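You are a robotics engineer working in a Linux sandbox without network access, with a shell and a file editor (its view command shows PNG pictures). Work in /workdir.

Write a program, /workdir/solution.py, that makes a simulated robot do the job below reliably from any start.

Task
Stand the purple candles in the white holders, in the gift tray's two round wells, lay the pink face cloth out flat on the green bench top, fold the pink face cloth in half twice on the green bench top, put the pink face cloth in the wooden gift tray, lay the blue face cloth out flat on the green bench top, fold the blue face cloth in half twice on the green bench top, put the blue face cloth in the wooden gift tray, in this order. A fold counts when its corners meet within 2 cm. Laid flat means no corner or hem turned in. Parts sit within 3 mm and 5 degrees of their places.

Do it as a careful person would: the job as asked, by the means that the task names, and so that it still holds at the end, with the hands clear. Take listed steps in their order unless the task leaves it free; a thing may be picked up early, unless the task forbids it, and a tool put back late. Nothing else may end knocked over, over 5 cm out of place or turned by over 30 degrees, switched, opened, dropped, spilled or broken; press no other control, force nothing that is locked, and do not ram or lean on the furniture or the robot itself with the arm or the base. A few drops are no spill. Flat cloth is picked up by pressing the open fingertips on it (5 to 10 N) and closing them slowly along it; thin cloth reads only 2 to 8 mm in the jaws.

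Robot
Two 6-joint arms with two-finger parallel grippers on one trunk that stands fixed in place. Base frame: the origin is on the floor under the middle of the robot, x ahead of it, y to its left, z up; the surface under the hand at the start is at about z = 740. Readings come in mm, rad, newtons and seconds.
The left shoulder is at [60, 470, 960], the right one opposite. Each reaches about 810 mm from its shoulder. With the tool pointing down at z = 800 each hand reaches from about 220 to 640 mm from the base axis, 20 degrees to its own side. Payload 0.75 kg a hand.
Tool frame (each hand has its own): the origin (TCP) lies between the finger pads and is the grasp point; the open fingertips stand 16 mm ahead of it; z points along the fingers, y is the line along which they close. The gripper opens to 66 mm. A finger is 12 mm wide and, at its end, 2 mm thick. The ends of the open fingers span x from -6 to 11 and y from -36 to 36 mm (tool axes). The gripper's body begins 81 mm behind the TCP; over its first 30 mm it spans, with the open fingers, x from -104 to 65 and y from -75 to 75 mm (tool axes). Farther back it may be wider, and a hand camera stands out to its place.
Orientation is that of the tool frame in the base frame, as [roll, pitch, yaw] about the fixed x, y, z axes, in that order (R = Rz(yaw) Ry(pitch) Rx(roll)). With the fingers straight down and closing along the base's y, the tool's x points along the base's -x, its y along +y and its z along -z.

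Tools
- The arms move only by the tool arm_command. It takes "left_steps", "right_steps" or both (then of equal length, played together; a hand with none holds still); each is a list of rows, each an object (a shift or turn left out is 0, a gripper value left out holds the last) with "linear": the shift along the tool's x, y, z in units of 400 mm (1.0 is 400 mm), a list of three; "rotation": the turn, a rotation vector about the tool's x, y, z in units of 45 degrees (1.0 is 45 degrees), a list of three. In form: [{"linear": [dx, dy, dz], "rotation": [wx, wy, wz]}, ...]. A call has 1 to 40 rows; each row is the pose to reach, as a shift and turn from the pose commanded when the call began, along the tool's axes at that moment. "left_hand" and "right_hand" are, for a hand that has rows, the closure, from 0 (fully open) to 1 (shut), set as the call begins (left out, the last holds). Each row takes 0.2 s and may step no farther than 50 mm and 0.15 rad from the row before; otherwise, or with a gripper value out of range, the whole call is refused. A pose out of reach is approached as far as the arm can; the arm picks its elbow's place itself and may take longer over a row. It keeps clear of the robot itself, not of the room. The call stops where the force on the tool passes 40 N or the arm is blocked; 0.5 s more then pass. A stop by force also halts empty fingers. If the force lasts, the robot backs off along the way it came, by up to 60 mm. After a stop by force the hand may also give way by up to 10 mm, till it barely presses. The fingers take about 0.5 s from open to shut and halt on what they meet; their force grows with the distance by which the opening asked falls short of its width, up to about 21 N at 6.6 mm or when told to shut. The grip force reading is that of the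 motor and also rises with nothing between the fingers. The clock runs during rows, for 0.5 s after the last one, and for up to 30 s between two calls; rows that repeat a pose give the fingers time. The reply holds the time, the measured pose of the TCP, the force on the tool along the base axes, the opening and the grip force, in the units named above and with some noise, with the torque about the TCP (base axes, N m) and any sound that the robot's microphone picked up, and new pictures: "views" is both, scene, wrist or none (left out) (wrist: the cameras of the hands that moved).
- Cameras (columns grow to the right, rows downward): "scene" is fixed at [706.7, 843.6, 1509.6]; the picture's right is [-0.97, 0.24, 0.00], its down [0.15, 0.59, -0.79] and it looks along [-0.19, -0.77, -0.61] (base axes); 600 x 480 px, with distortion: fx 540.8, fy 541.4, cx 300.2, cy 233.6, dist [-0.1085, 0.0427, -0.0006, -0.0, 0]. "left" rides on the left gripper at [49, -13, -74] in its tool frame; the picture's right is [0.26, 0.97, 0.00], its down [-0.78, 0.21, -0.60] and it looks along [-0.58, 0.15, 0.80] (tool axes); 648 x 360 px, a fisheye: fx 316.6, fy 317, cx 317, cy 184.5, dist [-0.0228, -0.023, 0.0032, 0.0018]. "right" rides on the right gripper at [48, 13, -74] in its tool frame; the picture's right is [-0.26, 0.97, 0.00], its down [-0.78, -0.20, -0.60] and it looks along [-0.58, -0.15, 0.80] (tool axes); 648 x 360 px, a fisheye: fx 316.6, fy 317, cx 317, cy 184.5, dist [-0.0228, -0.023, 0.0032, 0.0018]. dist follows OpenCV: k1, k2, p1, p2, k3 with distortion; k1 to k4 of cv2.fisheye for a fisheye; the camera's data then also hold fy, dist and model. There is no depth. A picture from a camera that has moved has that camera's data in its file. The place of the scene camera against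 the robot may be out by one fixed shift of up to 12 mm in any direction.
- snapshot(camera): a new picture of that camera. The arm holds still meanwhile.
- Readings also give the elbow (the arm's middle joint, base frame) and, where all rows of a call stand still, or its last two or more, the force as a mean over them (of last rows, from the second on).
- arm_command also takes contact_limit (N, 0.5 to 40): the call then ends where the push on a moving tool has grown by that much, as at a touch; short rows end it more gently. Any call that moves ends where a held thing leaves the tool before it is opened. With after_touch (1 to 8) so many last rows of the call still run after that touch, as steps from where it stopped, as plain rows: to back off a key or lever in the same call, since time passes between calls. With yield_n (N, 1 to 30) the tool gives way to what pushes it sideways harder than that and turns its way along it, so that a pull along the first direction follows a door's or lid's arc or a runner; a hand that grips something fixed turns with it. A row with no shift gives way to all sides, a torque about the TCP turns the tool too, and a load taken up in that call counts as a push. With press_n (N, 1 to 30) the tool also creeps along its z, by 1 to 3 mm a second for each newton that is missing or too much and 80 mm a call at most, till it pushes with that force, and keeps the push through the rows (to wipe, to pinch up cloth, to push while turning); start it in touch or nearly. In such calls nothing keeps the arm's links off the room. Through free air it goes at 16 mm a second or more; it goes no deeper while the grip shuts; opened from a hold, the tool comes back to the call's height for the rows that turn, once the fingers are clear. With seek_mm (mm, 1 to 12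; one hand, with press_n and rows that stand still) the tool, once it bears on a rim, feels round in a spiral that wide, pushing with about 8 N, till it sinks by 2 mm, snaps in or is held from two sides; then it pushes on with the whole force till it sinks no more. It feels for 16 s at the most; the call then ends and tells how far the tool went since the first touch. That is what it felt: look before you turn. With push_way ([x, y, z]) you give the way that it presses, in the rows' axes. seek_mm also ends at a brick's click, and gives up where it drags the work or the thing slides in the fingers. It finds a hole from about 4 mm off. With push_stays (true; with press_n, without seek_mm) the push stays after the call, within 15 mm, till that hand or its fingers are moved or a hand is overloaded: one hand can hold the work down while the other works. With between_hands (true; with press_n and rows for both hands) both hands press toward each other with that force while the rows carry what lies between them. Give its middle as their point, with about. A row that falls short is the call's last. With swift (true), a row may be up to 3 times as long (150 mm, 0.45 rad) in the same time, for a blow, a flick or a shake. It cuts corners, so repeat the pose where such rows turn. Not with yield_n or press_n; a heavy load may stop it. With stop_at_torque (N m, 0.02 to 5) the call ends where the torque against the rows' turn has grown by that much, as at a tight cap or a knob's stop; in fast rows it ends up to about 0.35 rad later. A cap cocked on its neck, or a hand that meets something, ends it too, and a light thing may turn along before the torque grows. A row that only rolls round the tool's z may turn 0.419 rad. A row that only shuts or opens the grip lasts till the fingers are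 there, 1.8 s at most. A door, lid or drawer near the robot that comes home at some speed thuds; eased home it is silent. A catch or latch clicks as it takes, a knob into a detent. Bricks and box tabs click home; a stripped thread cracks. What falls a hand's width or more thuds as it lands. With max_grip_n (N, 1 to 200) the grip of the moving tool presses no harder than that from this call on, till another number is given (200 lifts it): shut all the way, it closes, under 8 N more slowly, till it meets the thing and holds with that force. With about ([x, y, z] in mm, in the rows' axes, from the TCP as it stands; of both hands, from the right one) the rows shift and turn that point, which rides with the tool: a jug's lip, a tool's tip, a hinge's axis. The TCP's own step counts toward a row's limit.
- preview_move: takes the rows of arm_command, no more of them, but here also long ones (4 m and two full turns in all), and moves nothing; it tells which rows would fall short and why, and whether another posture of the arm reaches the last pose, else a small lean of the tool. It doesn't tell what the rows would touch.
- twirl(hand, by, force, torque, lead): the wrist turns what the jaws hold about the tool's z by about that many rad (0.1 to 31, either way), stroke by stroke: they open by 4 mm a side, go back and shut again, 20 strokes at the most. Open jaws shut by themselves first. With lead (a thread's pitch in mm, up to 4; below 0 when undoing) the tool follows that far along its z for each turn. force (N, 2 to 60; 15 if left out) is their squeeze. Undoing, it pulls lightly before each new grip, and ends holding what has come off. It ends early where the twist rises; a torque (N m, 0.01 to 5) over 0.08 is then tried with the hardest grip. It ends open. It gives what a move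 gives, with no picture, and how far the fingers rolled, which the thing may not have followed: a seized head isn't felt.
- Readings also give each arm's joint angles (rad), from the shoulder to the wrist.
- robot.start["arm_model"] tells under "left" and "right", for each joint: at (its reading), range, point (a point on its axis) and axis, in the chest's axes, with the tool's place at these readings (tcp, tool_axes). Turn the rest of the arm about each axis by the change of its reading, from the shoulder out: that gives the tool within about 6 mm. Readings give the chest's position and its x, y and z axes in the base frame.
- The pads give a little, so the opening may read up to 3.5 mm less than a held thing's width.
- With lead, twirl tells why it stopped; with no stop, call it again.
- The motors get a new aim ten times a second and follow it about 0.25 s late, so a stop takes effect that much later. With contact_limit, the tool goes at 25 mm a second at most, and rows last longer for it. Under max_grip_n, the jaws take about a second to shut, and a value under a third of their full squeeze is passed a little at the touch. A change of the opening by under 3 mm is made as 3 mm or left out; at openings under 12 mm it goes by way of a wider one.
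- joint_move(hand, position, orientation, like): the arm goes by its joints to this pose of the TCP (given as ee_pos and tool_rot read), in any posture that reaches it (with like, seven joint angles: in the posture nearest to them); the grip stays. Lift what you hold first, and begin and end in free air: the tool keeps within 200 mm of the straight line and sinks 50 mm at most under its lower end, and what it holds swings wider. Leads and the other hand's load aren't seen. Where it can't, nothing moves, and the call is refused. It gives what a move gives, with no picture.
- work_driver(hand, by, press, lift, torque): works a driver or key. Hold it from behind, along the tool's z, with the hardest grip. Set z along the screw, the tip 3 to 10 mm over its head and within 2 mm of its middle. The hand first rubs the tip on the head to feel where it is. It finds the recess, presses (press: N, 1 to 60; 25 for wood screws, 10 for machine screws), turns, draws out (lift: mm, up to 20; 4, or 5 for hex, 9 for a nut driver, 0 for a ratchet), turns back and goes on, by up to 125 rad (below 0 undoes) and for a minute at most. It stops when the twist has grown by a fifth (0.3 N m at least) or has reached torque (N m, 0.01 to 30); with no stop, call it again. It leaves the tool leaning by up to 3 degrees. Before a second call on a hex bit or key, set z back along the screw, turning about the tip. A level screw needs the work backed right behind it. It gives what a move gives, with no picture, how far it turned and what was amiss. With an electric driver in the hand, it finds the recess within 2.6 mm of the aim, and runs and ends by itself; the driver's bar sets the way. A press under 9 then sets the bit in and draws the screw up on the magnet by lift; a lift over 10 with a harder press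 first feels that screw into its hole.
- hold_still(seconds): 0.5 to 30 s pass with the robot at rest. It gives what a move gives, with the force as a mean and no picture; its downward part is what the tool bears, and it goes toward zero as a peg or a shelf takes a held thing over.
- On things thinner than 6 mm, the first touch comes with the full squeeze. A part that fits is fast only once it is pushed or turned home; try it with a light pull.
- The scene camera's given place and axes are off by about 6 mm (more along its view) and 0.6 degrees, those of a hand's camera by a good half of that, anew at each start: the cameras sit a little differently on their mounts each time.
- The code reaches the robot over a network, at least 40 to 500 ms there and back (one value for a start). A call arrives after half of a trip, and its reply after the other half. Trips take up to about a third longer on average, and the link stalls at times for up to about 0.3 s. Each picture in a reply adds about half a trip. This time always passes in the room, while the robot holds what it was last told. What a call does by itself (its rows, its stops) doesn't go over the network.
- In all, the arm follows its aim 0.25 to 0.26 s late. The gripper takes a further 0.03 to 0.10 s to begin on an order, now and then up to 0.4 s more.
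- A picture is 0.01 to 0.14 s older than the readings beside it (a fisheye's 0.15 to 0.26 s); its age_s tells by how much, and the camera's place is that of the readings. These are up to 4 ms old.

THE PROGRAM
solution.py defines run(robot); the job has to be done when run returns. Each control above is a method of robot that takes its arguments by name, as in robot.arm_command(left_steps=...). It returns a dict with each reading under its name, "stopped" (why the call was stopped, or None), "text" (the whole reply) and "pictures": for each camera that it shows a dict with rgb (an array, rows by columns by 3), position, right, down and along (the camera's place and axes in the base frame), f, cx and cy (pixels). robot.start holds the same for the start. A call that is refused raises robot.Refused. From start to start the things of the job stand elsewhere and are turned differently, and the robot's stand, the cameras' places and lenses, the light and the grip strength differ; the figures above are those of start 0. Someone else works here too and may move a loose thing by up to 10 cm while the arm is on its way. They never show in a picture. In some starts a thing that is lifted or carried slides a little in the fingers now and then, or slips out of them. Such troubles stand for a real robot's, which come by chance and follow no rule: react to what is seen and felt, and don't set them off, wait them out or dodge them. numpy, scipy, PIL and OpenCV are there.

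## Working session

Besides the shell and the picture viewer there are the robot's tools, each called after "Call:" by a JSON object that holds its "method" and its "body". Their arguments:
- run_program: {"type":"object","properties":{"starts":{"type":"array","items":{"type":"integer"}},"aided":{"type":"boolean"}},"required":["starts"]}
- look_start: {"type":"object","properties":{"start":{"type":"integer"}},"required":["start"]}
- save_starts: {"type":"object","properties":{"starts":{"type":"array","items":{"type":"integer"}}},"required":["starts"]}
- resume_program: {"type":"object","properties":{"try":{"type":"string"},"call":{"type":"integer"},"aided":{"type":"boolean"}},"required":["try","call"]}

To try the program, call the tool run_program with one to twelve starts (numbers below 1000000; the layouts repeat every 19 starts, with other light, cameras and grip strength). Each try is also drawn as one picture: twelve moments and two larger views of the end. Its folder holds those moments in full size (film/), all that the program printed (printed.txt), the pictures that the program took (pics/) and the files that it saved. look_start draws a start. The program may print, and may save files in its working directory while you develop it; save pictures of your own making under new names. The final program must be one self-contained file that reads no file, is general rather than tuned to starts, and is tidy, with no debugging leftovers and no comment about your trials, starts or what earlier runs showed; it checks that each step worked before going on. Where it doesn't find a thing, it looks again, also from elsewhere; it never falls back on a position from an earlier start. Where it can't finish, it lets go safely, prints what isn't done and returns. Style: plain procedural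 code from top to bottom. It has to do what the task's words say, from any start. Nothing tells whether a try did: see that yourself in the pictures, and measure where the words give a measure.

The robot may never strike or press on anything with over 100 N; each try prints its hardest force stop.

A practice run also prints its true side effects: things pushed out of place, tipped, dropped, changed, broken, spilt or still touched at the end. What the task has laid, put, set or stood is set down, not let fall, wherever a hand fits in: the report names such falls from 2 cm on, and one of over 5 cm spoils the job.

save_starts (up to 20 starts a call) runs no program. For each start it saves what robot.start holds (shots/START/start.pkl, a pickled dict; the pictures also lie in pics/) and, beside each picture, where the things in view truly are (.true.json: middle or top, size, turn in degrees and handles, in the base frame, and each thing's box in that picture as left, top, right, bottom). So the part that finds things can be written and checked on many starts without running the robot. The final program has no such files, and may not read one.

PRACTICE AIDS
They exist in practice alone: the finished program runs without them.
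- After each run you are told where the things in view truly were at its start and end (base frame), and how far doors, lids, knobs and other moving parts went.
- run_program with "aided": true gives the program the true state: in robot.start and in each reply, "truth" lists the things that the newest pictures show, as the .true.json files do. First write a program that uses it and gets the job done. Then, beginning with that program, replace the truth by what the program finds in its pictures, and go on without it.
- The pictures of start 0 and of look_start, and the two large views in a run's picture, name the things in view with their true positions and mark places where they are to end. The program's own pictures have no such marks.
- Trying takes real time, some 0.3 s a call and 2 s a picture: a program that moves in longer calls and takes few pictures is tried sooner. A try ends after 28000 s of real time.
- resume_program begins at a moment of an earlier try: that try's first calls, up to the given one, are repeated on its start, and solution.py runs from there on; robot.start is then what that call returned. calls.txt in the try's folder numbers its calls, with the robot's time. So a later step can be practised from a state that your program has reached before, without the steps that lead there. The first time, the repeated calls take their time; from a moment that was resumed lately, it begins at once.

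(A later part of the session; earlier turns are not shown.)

```bash
cd /workdir; cat src/p2_vision.py
```

```text
# ---------------------------------------------------------------- pictures

def picture(camera, reply=None):
    """A camera's picture (from the reply, else a new one) with its calibrated place and its colour maps."""
    if reply is None or camera not in (reply.get('pictures') or {}):
        reply = rig['robot'].snapshot(camera=camera)
    pic = dict(reply['pictures'][camera], camera=camera)
    pic['axes'] = np.array([pic['right'], pic['down'], pic['along']], float)
    pic['position'] = np.array(pic['position'], float)
    if camera == 'scene':
        pic['position'] += rig['scene_shift']
        pic['axes'] = pic['axes'] @ rig['scene_turn'].T
    else:
        arm = rig[camera]
        change = arm['axes'] @ arm['read_axes'].T
        pic['position'] = arm['pose'][:3] + change @ (pic['position'] - arm['read_at']) + arm['axes'] @ arm['mount']
        pic['axes'] = pic['axes'] @ change.T
    pic['log'] = np.log(cv2.GaussianBlur(np.asarray(pic['rgb'], np.float32), (0, 0), 0.8) + 8.0)
    pic['log'] -= rig['cast'].get(camera, 0.0)
    red, blue = pic['log'][..., 0] - pic['log'][..., 1], pic['log'][..., 2] - pic['log'][..., 1]
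    pic.update(red=red, blue=blue, hue=np.degrees(np.arctan2(blue, red)), chroma=np.hypot(red, blue),
               greenness=-(red + blue) / 2)
    dark = ((pic['log'].max(axis=2) < np.log(46.0)) & ((blue < 0.15) | (pic['chroma'] < 0.25))).astype(np.uint8)
    pic['dark'] = cv2.morphologyEx(dark, cv2.MORPH_OPEN, np.ones((7, 7), np.uint8)) > 0
    return pic


def colour(pic, name):
    low, high, chroma = HUES[name]
    in_hue = (pic['hue'] - low) % 360 < high - low
    return (in_hue & (pic['chroma'] > chroma) & (pic['log'].max(axis=2) > np.log(36.0))).astype(np.float32)


def balance_colours():
    """Take each camera's colour cast from how it shows the green bench top."""
    for camera in ('scene',) + HANDS:
        pic = picture(camera, rig['robot'].start)
        green = pic['log'][colour(pic, 'green') > 0]
        if len(green) > 5000:
            rig['cast'][camera] = (np.median(green - green[:, 1:2], axis=0) - BENCH_GREEN).astype(np.float32)


def project(pic, points):
    x, y, z = np.moveaxis((points - pic['position']) @ pic['axes'].T, -1, 0)
    k = pic['dist']
    if pic['model'] == 'fisheye':
        radius = np.hypot(x, y) + 1e-9
        angle = np.arctan2(radius, z)
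        scale = angle * np.polyval([k[3], k[2], k[1], k[0], 1.0], np.minimum(angle, 1.3) ** 2) / radius
        u, v = x * scale, y * scale
    else:
        x, y = x / np.maximum(z, 1.0), y / np.maximum(z, 1.0)
        square = x * x + y * y
        scale = np.polyval([k[4], k[1], k[0], 1.0], square)
        u = x * scale + 2 * k[2] * x * y + k[3] * (square + 2 * x * x)
        v = y * scale + 2 * k[3] * x * y + k[2] * (square + 2 * y * y)
    return np.stack([pic['cx'] + pic['f'] * u, pic['cy'] + pic['fy'] * v], axis=-1)


def sample(image, pixels, outside=0.0):
    pixels = pixels.astype(np.float32)
    return cv2.remap(np.asarray(image, np.float32), pixels[..., 0], pixels[..., 1], cv2.INTER_LINEAR,
                     borderValue=outside)


def grid(low, high, step):
    """Points of a plan of the bench: the first index runs along x, the second along y."""
    return np.stack(np.meshgrid(np.arange(low[0], high[0], step), np.arange(low[1], high[1], step), indexing='ij'), -1)


def at_height(xy, height):
    xy = np.asarray(xy, float)
    return np.concatenate([xy, np.full(xy.shape[:-1] + (1,), TABLE + height)], axis=-1)


def plan_view(pic, image, points, height, outside=0.0):
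    return sample(image, project(pic, at_height(points, height)), outside)


def biggest_patch(mask):
    count, labels, stats, _ = cv2.connectedComponentsWithStats(mask.astype(np.uint8))
    return labels == 1 + np.argmax(stats[1:, cv2.CC_STAT_AREA]) if count > 1 else np.zeros(mask.shape, bool)


# ---------------------------------------------------------------- fitting models to edges

def line_edges(start, end, count):
    points = np.linspace(start, end, 2 * count + 1)[1::2]
    return np.stack([points, points + unit(np.subtract(end, start))], axis=1)


def circle_edges(middle, radius, count, arc=(0.0, 2 * np.pi)):
    angles = np.linspace(*arc, count, endpoint=False)[:, None] + [0.0, 0.03]
    return np.add(middle, radius * np.stack([np.cos(angles), np.sin(angles), 0 * angles], axis=-1))


def displaced(points, motion, pivot):
    return pivot + (points - pivot) @ turn(motion[:3]).T + motion[3:]


def fit_edges(pic, edges, pivot, spread, widths, motion=np.zeros(6), hidden=None):
    """The rigid motion (turn about pivot, shift) that lays a model's edges on the picture's, and how many then fit."""
    blind = cv2.dilate((pic['dark'] if hidden is None else pic['dark'] | hidden).astype(np.uint8), np.ones((7, 7)))
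    index = np.arange(len(edges))
    for width in widths:
        pixels = project(pic, displaced(edges, motion, pivot))
        normals = unit(pixels[:, 1] - pixels[:, 0])[:, ::-1] * [-1.0, 1.0]
        offsets = np.arange(-width - 1.0, width + 1.1, 0.5)
        across = pixels[:, :1] + normals[:, None] * offsets[:, None]
        profile, offsets = np.exp(sample(pic['log'], across)), offsets[2:-2]
        profile /= profile.mean(axis=(1, 2), keepdims=True)
        unseen = sample(blind, across, 1.0)[:, 2:-2] > 0
        contrast = length(profile[:, 4:] - profile[:, :-4]) * ~unseen
        best = np.clip((contrast * np.exp(-0.5 * (offsets / width) ** 2)).argmax(axis=1), 1, len(offsets) - 2)
        before, peak, after = (contrast[index, best + k] for k in (-1, 0, 1))
        found = (peak > 0.1) & (peak >= np.maximum(before, after)) & ~unseen[:, len(offsets) // 2]
        offset = offsets[best] + 0.25 * (before - after) / np.minimum(before - 2 * peak + after, -1e-6)
        targets, normals = (pixels[:, 0] + normals * offset[:, None])[found], normals[found]

        def misses(trial):
            gaps = ((project(pic, displaced(edges[found, 0], trial, pivot)) - targets) * normals).sum(axis=1)
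            return np.r_[np.sign(gaps) * np.sqrt(2 * np.log1p((gaps / 0.7) ** 2)) * 0.5, trial / spread]

        result = least_squares(misses, motion, x_scale=spread, max_nfev=20)
        motion = result.x
    return motion, int((np.abs(result.fun[:-6]) < 0.6).sum())


# ---------------------------------------------------------------- the tray, the bench and the hands' calibration

def from_tray(points):
    """Tray frame to base frame."""
    x, y, yaw = world['tray']
    return np.asarray(points, float) @ turn(UP * yaw).T + [x, y, TABLE]


def to_tray(points):
    x, y, yaw = world['tray']
    return (np.asarray(points, float) - [x, y, TABLE]) @ turn(UP * yaw)


def tray_outline(pic):
    """Samples of the tray's outline as this camera sees it, and the outward directions there (tray frame)."""
    eye = to_tray(pic['position'])
    edges, outward = [], []
    for axis, sign in itertools.product((0, 1), (-1, 1)):
        out = np.eye(3)[axis] * sign
        along = np.eye(3)[1 - axis] * TRAY_HALF[1 - axis]
        top = BLOCK_HEIGHT if (axis, sign) == (0, -1) else TRAY_HEIGHT
        middle = out * TRAY_HALF[axis] + UP * (0.0 if eye @ out > TRAY_HALF[axis] else top)
        edges.append(line_edges(middle - along, middle + along, 30 if axis else 18))
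        outward += [out] * len(edges[-1])
    return np.concatenate(edges), np.array(outward)


def tray_edges(pic):
    (x, y), wall, top, block = TRAY_HALF, TRAY_WALL, TRAY_HEIGHT, BLOCK_HEIGHT
    edges = [tray_outline(pic)[0], line_edges([x - wall, wall - y, top], [x - wall, y - wall, top], 12),
             line_edges([BLOCK_END, wall - y, block], [BLOCK_END, y - wall, block], 14)]
    for sign in (-1, 1):
        edges.append(line_edges([-x, sign * (y - wall), top], [x - wall, sign * (y - wall), top], 30))
        if sign * to_tray(pic['position'])[1] > y:
            edges.append(line_edges([-x, sign * y, top], [x, sign * y, top], 30))
    for well, filled in zip(WELLS, world['filled']):
        if not filled:
            edges.append(circle_edges(np.r_[well, block], WELL_RADIUS, 36))
    return from_tray(np.concatenate(edges))


def align_tray(pic, pivot, spread, hidden=None):
    """The motion of the tray's model that fits the picture: first by its colour against the bench, then by edges."""
    outline, outward = tray_outline(pic)
    woodness = (colour(pic, 'wood') - colour(pic, 'green')) * (1.0 if hidden is None else ~hidden)
    random = np.random.default_rng(0)
    motion, scatter, fits = np.zeros(6), spread * 1.3, []
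    for margin in (20.0, 16.0, 12.0, 9.0, 7.0, 5.0, 4.0, 3.0, 3.0, 2.0, 2.0, 2.0):
        probes = from_tray(np.array([outline[:, 0] - outward * margin, outline[:, 0] + outward * margin]))
        trials = motion + random.normal(size=(400, 6)) * scatter
        pixels = project(pic, pivot + np.einsum('tij,spj->tspi', turn(trials[:, :3]), probes - pivot) + trials[:, None, None, 3:])
        smooth = cv2.GaussianBlur(woodness, (0, 0), 0.4 * margin)
        scores = (sample(smooth, pixels[:, 0]) - sample(smooth, pixels[:, 1])).sum(axis=1)
        best = trials[np.argsort(0.5 * ((trials / spread) ** 2).sum(axis=1) - scores)[:25]]
        motion, scatter = best.mean(axis=0), 0.4 * scatter + 0.6 * best.std(axis=0)
    for start in [motion, np.zeros(6), *best[:3]]:
        fits.append(fit_edges(pic, tray_edges(pic), pivot, spread, (5, 3, 2, 2), start, hidden))
    return max(fits, key=lambda fit: fit[1])


def find_bench(pic):
    """Find the green top in a scene picture and level the camera by its edges; False if it doesn't show."""
    points = grid((100.0, -900.0), (1200.0, 900.0), 3.0)
    green = (plan_view(pic, colour(pic, 'green'), points, 0.0) > 0.5).astype(np.uint8)
    green = biggest_patch(cv2.morphologyEx(green, cv2.MORPH_OPEN, np.ones((3, 3))))
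    if green.sum() < 15000:
        return False
    middle = at_height(np.percentile(points[green], [0.1, 99.9], axis=0).mean(axis=0), 0.0)
    corners = middle + np.array([[-1, -1, 0], [1, -1, 0], [1, 1, 0], [-1, 1, 0]]) * np.r_[BENCH_HALF, 0.0]
    edges = np.concatenate([line_edges(corners[k - 1], corners[k], 50) for k in range(4)])
    mask = dict(pic, log=cv2.GaussianBlur(colour(pic, 'green'), (0, 0), 1.0)[..., None] * np.ones(3), dark=pic['dark'] & False)
    motion, count = fit_edges(mask, edges, middle, np.array([0.012, 0.012, 0.03, 30.0, 30.0, 20.0]), (20, 12, 7, 4, 3))
    dbg('bench', count, np.degrees(motion[:3]), motion[3:])
    if count < 60:
        return False
    levelling = turn(-motion[:3] * [1, 1, 0])
    rig['scene_turn'] = levelling @ rig['scene_turn']
    offset = pic['position'] - middle - motion[3:]
    rig['scene_shift'] = rig['scene_shift'] + UP * (TABLE + (levelling @ offset)[2] - pic['position'][2])
    world['bench'] = (pic['position'] - levelling @ offset)[:2] + [-BENCH_HALF, BENCH_HALF]
    return True


def find_tray(pic):
    """Find the tray in a scene picture; False if it doesn't show."""
    points = grid(*world['bench'], 3.0)
    wood = cv2.blur(plan_view(pic, colour(pic, 'wood'), points, TRAY_HEIGHT / 2), (5, 5)) > 0.3
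    wood = biggest_patch(cv2.morphologyEx(wood.astype(np.uint8), cv2.MORPH_OPEN, np.ones((21, 21))))
    known, guesses, fits = world.get('tray'), [], []
    if wood.sum() > 2000:
        middle, sides, angle = cv2.minAreaRect(points[wood].astype(np.float32))
        yaw = np.radians(angle) + (np.pi / 2 if sides[1] > sides[0] else 0.0)
        guesses = [np.r_[middle, wrap(yaw + end)] for end in (0.0, np.pi)]
    if known is not None:
        guesses = [known] + [guess for guess in guesses if np.cos(guess[2] - known[2]) > 0.0]
    for guess in guesses:
        world['tray'] = guess
        motion, count = align_tray(pic, at_height(guess[:2], 0.0), np.array([0.003, 0.003, 0.03, 8.0, 8.0, 0.5]))
        fits.append((count, guess + motion[[3, 4, 2]]))
    count, found = max(fits, key=lambda fit: fit[0], default=(0, None))
    world['tray'] = found if count > 90 else known
    dbg('tray', [f[0] for f in fits], found)
    return count > 90


def on_bench(xy, margin):
    low, high = world['bench']
    return np.all((xy > low + margin) & (xy < high - margin), axis=-1)


def calibrate_mount(hand, pic):
    """Correct the camera's place on the hand by where the tips of the open fingers show."""
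    arm, step = rig[hand], 0.25
    outline = grid((-10.0, -8.0), (16.1, 12.1), step)
    x, y = outline[..., 0], outline[..., 1]
    finger = ((y > 0) & (x < 8.0 - 0.33 * y) & (y > -0.45 * (2.0 + x))).astype(np.float32)
    tips = []
    for sign in (-1, 1):
        window = (grid((-18.0, -16.0), (24.1, 20.1), step) + [0.0, OPEN / 2]) * [1, sign]
        points = np.concatenate([window, np.full(window.shape[:2] + (1,), FINGERTIP[2])], axis=-1)
        seen = sample(pic['log'].max(axis=2) < np.log(62.0), project(pic, arm['pose'][:3] + points @ arm['axes'].T))
        _, quality, _, (column, row) = cv2.minMaxLoc(cv2.matchTemplate(seen, finger, cv2.TM_CCOEFF_NORMED))
        if quality < 0.8:
            return False
        tips.append([row * step - 8.0, sign * (OPEN / 2 + column * step - 8.0), FINGERTIP[2]])
    eye = arm['axes'].T @ (pic['position'] - arm['pose'][:3])
    scale = OPEN / (tips[1][1] - tips[0][1])
    arm['mount'] = arm['mount'] + UP * FINGERTIP[2] - (np.mean(tips, axis=0) - eye) * scale - eye
    return True


def correct_hand(hand, motion):
    """Take a motion of the tray's model about the TCP as an error of the hand's pose."""
    arm = rig[hand]
    arm['tilt'] = arm['tilt'] - arm_plane(hand, arm['read_at'], arm['read_axes']).T @ motion[:3]
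    arm['shift'] = arm['shift'] - turn(-motion[:3]) @ motion[3:]
    update_pose(hand)


# ---------------------------------------------------------------- holders and candles

def ring_mean(image, inner, outer, step):
    reach = int(np.ceil(outer / step))
    radius = length(grid((-reach, -reach), (reach + 1, reach + 1), 1.0)) * step
    kernel = ((radius >= inner) & (radius <= outer)).astype(np.float32)
    return cv2.filter2D(image, -1, kernel / kernel.sum())


def part_scores(pic, kind, points, step, foot=0.0):
    """For each point of a plan, how much the picture looks like an upright part standing there (0 to 1)."""
    radius, height = PARTS[kind]['radius'], PARTS[kind]['height']
    if kind == 'candle':
        top, middle, low = (plan_view(pic, colour(pic, 'purple'), points, foot + height * k) for k in (1.0, 0.65, 0.3))
        body = np.minimum.reduce([ring_mean(view, 0.0, radius - 2.0, step) for view in (top, middle, low)])
        return body - 0.4 * ring_mean(top, radius + 1.0, radius + 6.0, step)
    grey = ((pic['greenness'] < 0.12) & (pic['chroma'] < 0.33) & ~pic['dark']).astype(np.float32)
    grey, light = (plan_view(pic, image, points, foot + height) for image in (grey, pic['log'].min(axis=2)))
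    rim = ring_mean(light, HOLDER_BORE + 0.5, radius - 0.5, step)
    contrast = np.minimum(rim - ring_mean(light, 13.0, HOLDER_BORE - 2.0, step),
                          rim - ring_mean(light, radius + 2.0, radius + 7.0, step))
    return ring_mean(grey, 0.0, radius, step) * np.tanh(np.maximum(contrast, 0.0) / 0.3)


def find_parts(pic, kind, low, high, step=2.0):
    """Places of up to two upright parts that stand on the bench within a rectangle, the clearest first."""
    points = grid(np.subtract(low, 35.0), np.add(high, 35.0), step)
    in_tray = np.all(np.abs(to_tray(at_height(points, 0.0))[..., :2]) < TRAY_HALF + 8.0, axis=-1)
    inside = np.all((points >= low) & (points <= high), axis=-1) & on_bench(points, -15.0) & ~in_tray
    scores, places = part_scores(pic, kind, points, step) * inside, []
    while len(places) < 2 and scores.max() > 0.4:
        places.append(points.reshape(-1, 2)[scores.argmax()])
        dbg('quiet', kind, places[-1], scores.max())
        scores = scores * (length(points - places[-1]) > 36.0)
    return places


def part_edges(kind, top, axis, eye):
    """The edges of a part, seen from eye, whose top face has its middle at top."""
    radius, height = PARTS[kind]['radius'], PARTS[kind]['height']
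    frame = turn(np.cross(UP, axis))
    view = frame.T @ (eye - top)
    facing, half = bearing(view), np.arccos(min(1.0, radius / length(view[:2])))
    if kind == 'holder':
        edges = [circle_edges(-0.5 * UP, radius - 0.2, 48), circle_edges(-0.7 * UP, HOLDER_BORE, 48)]
    else:
        edges = [circle_edges(0.0 * UP, radius - 1.4, 24, (facing - 1.1, facing + 1.1)),
                 circle_edges(-1.2 * UP, radius, 40, (facing + 1.5, facing + 2 * np.pi - 1.5))]
    if half > 0.5:
        edges.append(circle_edges((2.5 - height) * UP, radius - 0.5, 16, (facing - 0.8 * half, facing + 0.8 * half)))
        for sign in (-1, 1):
            side = np.r_[radius * heading(facing + sign * half), 0.0]
            edges.append(line_edges(side - 8.0 * UP, side + (6.0 - height) * UP, 8))
    return top + np.concatenate(edges) @ frame.T


def fit_part(pic, kind, top, axis, spread):
    """Refine the middle of a part's top face and its axis; also gives how many edge points fit."""
    for widths in ((10, 6, 4), (3, 2, 2)):
        motion, count = fit_edges(pic, part_edges(kind, top, axis, pic['position']), top, spread, widths)
        top, axis = top + motion[3:], turn(motion[:3]) @ axis
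    return top, axis, count
```

```bash
cd /workdir; cat src/p3_parts.py
```

```text
# ---------------------------------------------------------------- getting to know the bench

def look_at_tray(hand, pose):
    """Calibrate a hand and its camera on the tray, seen from a pose; False if the tray doesn't fit the picture."""
    reply = go(hand, raised(hand, 130.0), pose, grip=OPEN, rest=2, views='wrist')
    calibrate_mount(hand, picture(hand, reply))
    motion, count = align_tray(picture(hand, reply), rig[hand]['pose'][:3], np.array([0.06, 0.06, 0.08, 12.0, 12.0, 5.0]))
    dbg('look_at_tray', hand, count, np.degrees(motion[:3]), motion[3:], rig[hand]['mount'])
    if count < 80:
        return False
    correct_hand(hand, motion)
    return True


def tray_viewpoint(hand, attempt):
    if hand == 'right':
        tip = from_tray([-TRAY_HALF[0] + 10.0 * attempt, 0.0, 160.0 + 35.0 * attempt])
        return pose_at(hand, tip, world['tray'][2])
    outward = heading(arm_bearing(hand, world['tray']))
    poses = (pose_at(hand, at_height(world['tray'][:2] - back * outward, 190.0 + 35.0 * attempt),
                     bearing(outward), 0.45 * outward) for back in range(260, 900, 20))
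    return next(pose for pose in poses if in_reach(hand, pose))


def survey():
    """Find the bench and the tray, and bring both hands and the scene camera into one frame."""
    world['filled'] = [None, None]
    balance_colours()
    for attempt in itertools.count():
        reply = park(views='scene')
        if find_bench(picture('scene', reply)) and find_tray(picture('scene', reply)):
            break
        if attempt == 2:
            raise GiveUp('the green bench or the tray is not in view')
    world['eye'] = picture('scene', reply)['position']
    for hand in ('left', 'right'):
        if not any(look_at_tray(hand, tray_viewpoint(hand, attempt)) for attempt in range(3)):
            raise GiveUp('the %s camera does not find the tray' % hand)
        if hand == 'left':
            park([hand])
    low_view = pose_at('right', from_tray([WELLS[0, 0], 0.0, 75.0]), world['tray'][2])
    sight_on_tray('right', go('right', low_view, speed=120.0, rest=2, views='wrist'), [])
    common = np.r_[(rig['left']['shift'] + rig['right']['shift'])[:2] / 2, 0.0]
    rig['scene_shift'] -= common
    world['tray'] -= common
    world['bench'] -= common[:2]
    for hand in HANDS:
        rig[hand]['shift'] -= common
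        update_pose(hand)


# ---------------------------------------------------------------- holders and candles

def look_for_parts():
    """The loose holders and candles, and everything on the bench that a hand or a carried part must clear."""
    pic = picture('scene', park(views='scene'))
    find_tray(pic)
    world['parts'] = [(kind, place) for kind in PARTS for place in find_parts(pic, kind, *world['bench'])]
    points = grid(*world['bench'], 10.0)
    cloth = np.maximum(colour(pic, 'pink'), colour(pic, 'blue'))
    heaps = np.minimum(plan_view(pic, cloth, points, 5.0), plan_view(pic, cloth, points, 25.0)) > 0.5
    world['heaps'] = points[heaps & on_bench(points, 25.0)]
    dbg('parts', [(k, p) for k, p in world['parts']])


def obstacles(apart_from):
    """Rows of x, y, radius and height for what stands on the bench, but for the part at the given place."""
    rows = [[*place, PARTS[kind]['radius'], PARTS[kind]['height'] + 7.0]
            for kind, place in world['parts'] if length(place - apart_from) > 30.0]
    rows += [[*place, 7.0, 50.0] for place in world['heaps']]
    rows += [[*place[:2], 2.0, TRAY_HEIGHT] for place in from_tray(at_height(
        grid(-TRAY_HALF, TRAY_HALF + 1.0, 20.0).reshape(-1, 2), 0.0))]
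    rows += [[*from_tray(np.r_[well, 0.0])[:2], WELL_RADIUS, 56.0 if filled == 'holder' else 80.0]
             for well, filled in zip(WELLS, world['filled']) if filled]
    return np.array(rows)


def best_grasp(hand, place, others):
    """The yaw and the forward lean that reach a place with the most room for the fingers, and their cost."""
    best = (np.inf, 0.0, 0.0)
    for swing in np.arange(-1.6, 1.61, 0.2):
        yaw = arm_bearing(hand, place) + swing
        fingers = place + np.outer([-42.0, 42.0], heading(yaw + np.pi / 2))
        room = (length(fingers[:, None] - others[:, :2]) - others[:, 2]).min()
        for lean in np.arange(0.0, 0.95 if abs(swing) < 0.9 else 0.01, 0.05):
            if all(in_reach(hand, pose_at(hand, at_height(place, h), yaw, lean * heading(yaw))) for h in (25.0, 110.0)):
                cost = 0.05 * abs(swing) + (0.5 + lean if lean else 0.0) + max(0.0, 25.0 - room) / 25.0
                best = min(best, (cost, yaw, lean))
                break
    return best


def holds(hand, kind):
    return abs(rig[hand]['width'] + 0.5 - 2 * PARTS[kind]['radius']) < 3.5


def see_held_part(hand, kind, pic, axis_spread):
    """Measure where the part sits in the fingers (tool frame)."""
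    arm = rig[hand]
    spread = np.array([axis_spread, axis_spread, 1e-3, 3.0, 3.0, 3.0])
    top, axis, count = fit_part(pic, kind, arm['pose'][:3] + arm['axes'] @ arm['top'], arm['axes'] @ arm['axis'], spread)
    if count > 28:
        arm['top'], arm['axis'] = arm['axes'].T @ (top - arm['pose'][:3]), arm['axes'].T @ axis
    dbg('held', kind, count, arm['top'], np.degrees(arm['axis'][:2]), 'top', top, np.degrees(axis[:2]))


def pick_part(hand, kind, place, yaw, lean):
    """Close in on a part by the hand's camera, grip it near its top and lift it; False if it isn't held."""
    arm, part = rig[hand], PARTS[kind]

    def over(height):
        return pose_at(hand, at_height(place, height), yaw, lean * heading(yaw))

    go(hand, raised(hand, 115.0), over(115.0), grip=OPEN)
    for search in (45.0, 20.0, 20.0):
        pic = picture(hand, go(hand, over(92.0), speed=120.0, rest=2, views='wrist'))
        seen = find_parts(pic, kind, place - search, place + search, 1.0)
        if not seen:
            return False
        top, _, count = fit_part(pic, kind, at_height(seen[0], part['height']), UP, np.array([0.01, 0.01, 1e-3, 4, 4, 3]))
        dbg('pick', hand, kind, 'expected', place, 'seen', seen[0], top, count)
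        place = top[:2]
        if not in_reach(hand, shifted(over(part['height']), np.r_[-12.0 * heading(arm_bearing(hand, place)), 0.0])):
            return False
        if length(place - tip_of(arm['pose'])[:2]) < 10.0:
            break
    height = top[2] - TABLE
    go(hand, over(height + 14.0), speed=100.0)
    go(hand, over(height - part['grip']), speed=80.0)
    if length(tip_of(arm['pose']) - at_height(place, height - part['grip'])) > 2.5:
        go(hand, over(height - part['grip']))
    stay([hand], 3, grip=0.0)
    if not holds(hand, kind):
        stay([hand], 2, grip=OPEN)
        return False
    arm['top'] = arm['axes'].T @ (top - arm['pose'][:3]) * [1, 0, 1]
    arm['axis'] = unit(arm['axes'].T @ UP * [1, 0, 1])
    reply = go(hand, shifted(arm['pose'], UP * 22.0), speed=120.0, rest=1, views='wrist')
    if holds(hand, kind):
        see_held_part(hand, kind, picture(hand, reply), 0.02)
    return holds(hand, kind)


def pose_for_foot(hand, kind, foot, yaw):
    """The pose that has the held part upright with the middle of its foot at a point."""
    arm = rig[hand]
    pose = pose_at(hand, foot, yaw)
    axis = tool_axes(pose) @ arm['axis']
    pose[4:] = unit(axis[:2]) * np.arccos(min(1.0, axis[2]))
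    pose[:3] = foot - tool_axes(pose) @ (arm['top'] - PARTS[kind]['height'] * arm['axis'])
    return pose


def foot_of(hand, kind):
    arm = rig[hand]
    return arm['pose'][:3] + arm['axes'] @ (arm['top'] - PARTS[kind]['height'] * arm['axis'])


def carry_part(hand, kind, goal, yaw):
    """Carry the held part over what lies in its way to a point."""
    start = foot_of(hand, kind)
    others = obstacles(start[:2])
    gaps = length(np.linspace(start[:2], goal[:2], 30)[:, None] - others[:, :2]).min(axis=0) - others[:, 2]
    height = max(others[gaps < 55.0, 3].max(initial=0.0) + 16.0, 25.0, goal[2] - TABLE)
    go(hand, pose_for_foot(hand, kind, at_height(start[:2], height), rig[hand]['pose'][3]), speed=120.0)
    if holds(hand, kind):
        go(hand, pose_for_foot(hand, kind, at_height(goal[:2], height), yaw), speed=160.0)
    return holds(hand, kind)


def let_go_of_part(hand):
    stay([hand], 2, grip=OPEN)
    return go(hand, shifted(rig[hand]['pose'], UP * 55.0), speed=150.0, rest=2, views='wrist')


def set_part_down(hand, kind, place, yaw):
    if carry_part(hand, kind, at_height(place, 25.0), yaw):
        go(hand, pose_for_foot(hand, kind, at_height(place, 10.0), yaw), speed=100.0)
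        go(hand, pose_for_foot(hand, kind, at_height(place, -9.0), yaw), speed=20.0, contact_limit=7.0)
        let_go_of_part(hand)


def free_place(hand, origin, lean):
    """A place with room around it that this hand reaches at its lean, and the right hand upright."""
    others, best = obstacles(origin), (-np.inf, None)
    for place in grid(*world['bench'], 15.0).reshape(-1, 2):
        yaw = arm_bearing(hand, place)
        if (on_bench(place, 55.0) and in_reach('right', pose_at('right', at_height(place, 160.0), 0.0))
                and in_reach(hand, pose_at(hand, at_height(place, 130.0), yaw, lean * heading(yaw)))):
            room = (length(place - others[:, :2]) - others[:, 2]).min()
            best = max(best, (min(room, 75.0) - 0.02 * length(place - origin), place), key=lambda entry: entry[0])
    return best[1] if best[0] > 32.0 else None


def covered_by(pic, cylinders):
    """The pixels covered by upright cylinders, each given by its foot, radius and height."""
    mask = np.zeros(pic['dark'].shape, np.uint8)
    for foot, radius, height in cylinders:
        rings = np.concatenate([circle_edges(foot + UP * z, radius, 24)[:, 0] for z in (0.0, height)])
        cv2.fillConvexPoly(mask, cv2.convexHull(project(pic, rings).astype(np.int32)), 1)
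    return mask > 0


def filled_wells():
    return [(from_tray(np.r_[well, BLOCK_HEIGHT]), WELL_RADIUS, 30.0 if filled == 'holder' else 50.0)
            for well, filled in zip(WELLS, world['filled']) if filled]


def sight_on_tray(hand, reply, cylinders):
    """Correct the hand's pose by the tray in its picture; False if the tray isn't where it was."""
    pic, spread = picture(hand, reply), np.array([0.01, 0.01, 0.015, 5.0, 5.0, 2.5])
    motion, count = align_tray(pic, rig[hand]['pose'][:3], spread, covered_by(pic, cylinders + filled_wells()))
    dbg('quiet sight', count, np.degrees(motion[:3]), motion[3:])
    found = count >= 30 and length(motion[3:]) < 14.0
    if found:
        correct_hand(hand, motion)
    return found


def sight_on_mouth(hand, kind, reply, mouth):
    """Measure the held part and the rim that it has to pass in one picture; None if the rim doesn't show."""
    see_held_part(hand, kind, picture(hand, reply), 0.015)
    held = [(foot_of(hand, kind), PARTS[kind]['radius'], PARTS[kind]['height'])]
    sight_on_tray(hand, reply, held)
    pic, held = picture(hand, reply), [(foot_of(hand, kind), PARTS[kind]['radius'] - 0.5, PARTS[kind]['height'])]
    radii = [WELL_RADIUS] if kind == 'holder' else [HOLDER_BORE, PARTS['holder']['radius'] - 0.2]
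    edges = np.concatenate([circle_edges(mouth, radius, 140 // len(radii)) for radius in radii])
    fits = [fit_edges(pic, edges, mouth, np.array([1e-3, 1e-3, 1e-3, 2.0, 2.0, 1e-3]), widths, hidden=covered_by(pic, held))
            for widths in ((3, 2, 2), (9, 5, 3, 2))]
    motion, count = max(fits, key=lambda fit: fit[1])
    dbg('mouth', [f[1] for f in fits], motion[3:], 'foot', foot_of(hand, kind) - mouth - motion[3:])
    return mouth + motion[3:] if count >= 14 else None


def seat_part(hand, kind, well):
    """Lower the held part into a well, or into the holder in it, till it is just over the floor there."""
    floor = TRAY_FLOOR if kind == 'holder' else TRAY_FLOOR + HOLDER_FLOOR
    rim = BLOCK_HEIGHT if kind == 'holder' else TRAY_FLOOR + PARTS['holder']['height']
    depth = min(rim - floor, PARTS[kind]['height'] - PARTS[kind]['grip'] - 2.0)
    mouth, yaw = from_tray(np.r_[well, rim]), world['tray'][2]

    def lower_to(gap, **options):
        return go(hand, pose_for_foot(hand, kind, mouth + UP * gap, yaw), **options)

    if not carry_part(hand, kind, mouth + UP * 22.0, yaw):
        return False
    for _ in range(4):
        sighted = False
        for gap in (16.0, 9.0):
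            reply = lower_to(gap, speed=80.0, rest=2, views='wrist')
            if not holds(hand, kind):
                return False
            seen = sight_on_mouth(hand, kind, reply, mouth)
            if seen is not None:
                mouth, sighted = seen, True
        if not sighted:
            return False
        for _ in range(4):
            lower_to(3.5)
            dbg('foot', foot_of(hand, kind) - mouth)
            if length((foot_of(hand, kind) - mouth)[:2]) < 1.1:
                break
        reply = lower_to(-7.0, speed=25.0, rest=1, contact_limit=6.0, views='wrist')
        see_held_part(hand, kind, picture(hand, reply), 0.04)
        dbg('in', foot_of(hand, kind) - mouth)
        if foot_of(hand, kind)[2] < mouth[2] - 3.5:
            lower_to(2.0 - depth, speed=50.0)
            dbg('down', foot_of(hand, kind) - mouth)
            if foot_of(hand, kind)[2] < mouth[2] + 9.0 - depth:
                return True
        go(hand, shifted(rig[hand]['pose'], UP * (mouth[2] + 22.0 - foot_of(hand, kind)[2])), speed=120.0)
    return False


def shows_seated(hand, kind, well, reply):
    """Whether the hand's picture shows the part upright at its full depth."""
    foot = from_tray(np.r_[well, TRAY_FLOOR if kind == 'holder' else TRAY_FLOOR + HOLDER_FLOOR])
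    radius, height = PARTS[kind]['radius'], PARTS[kind]['height']
    sight_on_tray(hand, reply, [(foot + UP * 19.0, WELL_RADIUS, height - 19.0)])
    pic, top = picture(hand, reply), foot + UP * height
    if kind == 'candle':
        rim = PARTS['holder']['height'] - HOLDER_FLOOR
        expected = covered_by(pic, [(foot + UP * rim, radius, height - rim)]) & ~pic['dark']
        seen = (colour(pic, 'purple') > 0) & covered_by(pic, [(foot + UP * rim, 1.6 * radius, height - 15.0)])
        dbg('seated', kind, (expected & seen).sum() / max(1, (expected | seen).sum()))
        return (expected & seen).sum() > 0.55 * (expected | seen).sum()
    motion, count = fit_edges(pic, part_edges(kind, top, UP, pic['position'])[:-32], top,
                              np.array([0.05, 0.05, 1e-3, 3.0, 3.0, 3.0]), (10, 6, 3, 2))
    dbg('seated', kind, count, np.degrees(motion[:3]), motion[3:])
    return count > 18 and length(motion[3:5]) < 7.0 and abs(motion[5]) < 9.0


def leave_seated(hand, kind, well):
    """Let go of the part; whether it is then seen in its place, from near or from higher up."""
    if shows_seated(hand, kind, well, let_go_of_part(hand)):
        return True
    return shows_seated(hand, kind, well, go(hand, shifted(rig[hand]['pose'], [-15.0, 0.0, 35.0]), rest=2, views='wrist'))


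def stand_part(kind, index):
    """Bring a holder into a well, or a candle into the holder there."""
    for _ in range(8):
        look_for_parts()
        places = [place for name, place in world['parts'] if name == kind]
        if not places:
            continue
        grasps = [(best_grasp(hand, place, obstacles(place)), hand, place) for hand in HANDS for place in places]
        (_, yaw, lean), hand, place = min(grasps, key=lambda entry: entry[0][0] + 0.5 * (entry[1] == 'left')
                                          + 1e-4 * length(entry[2] - world['tray'][:2]))
        direct = hand == 'right' and lean == 0.0
        if not direct:
            lean = max(lean, 0.25)
            stop = free_place(hand, place, lean)
        dbg('stand', kind, index, hand, place, yaw, lean)
        if not pick_part(hand, kind, place, yaw, lean):
            continue
        place = foot_of(hand, kind)[:2]
        if not direct:
            set_part_down(hand, kind, stop, arm_bearing(hand, stop))
        elif seat_part(hand, kind, WELLS[index]):
            if leave_seated(hand, kind, WELLS[index]):
                world['filled'][index] = kind
                return
        elif holds(hand, kind):
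            set_part_down(hand, kind, place, yaw)
    raise GiveUp('a %s could not be stood in its place' % kind)


def stand_candles():
    far_first = np.argsort([from_tray(np.r_[well, 0.0])[1] for well in WELLS])
    for kind in ('holder', 'candle'):
        for index in far_first:
            stand_part(kind, index)
```

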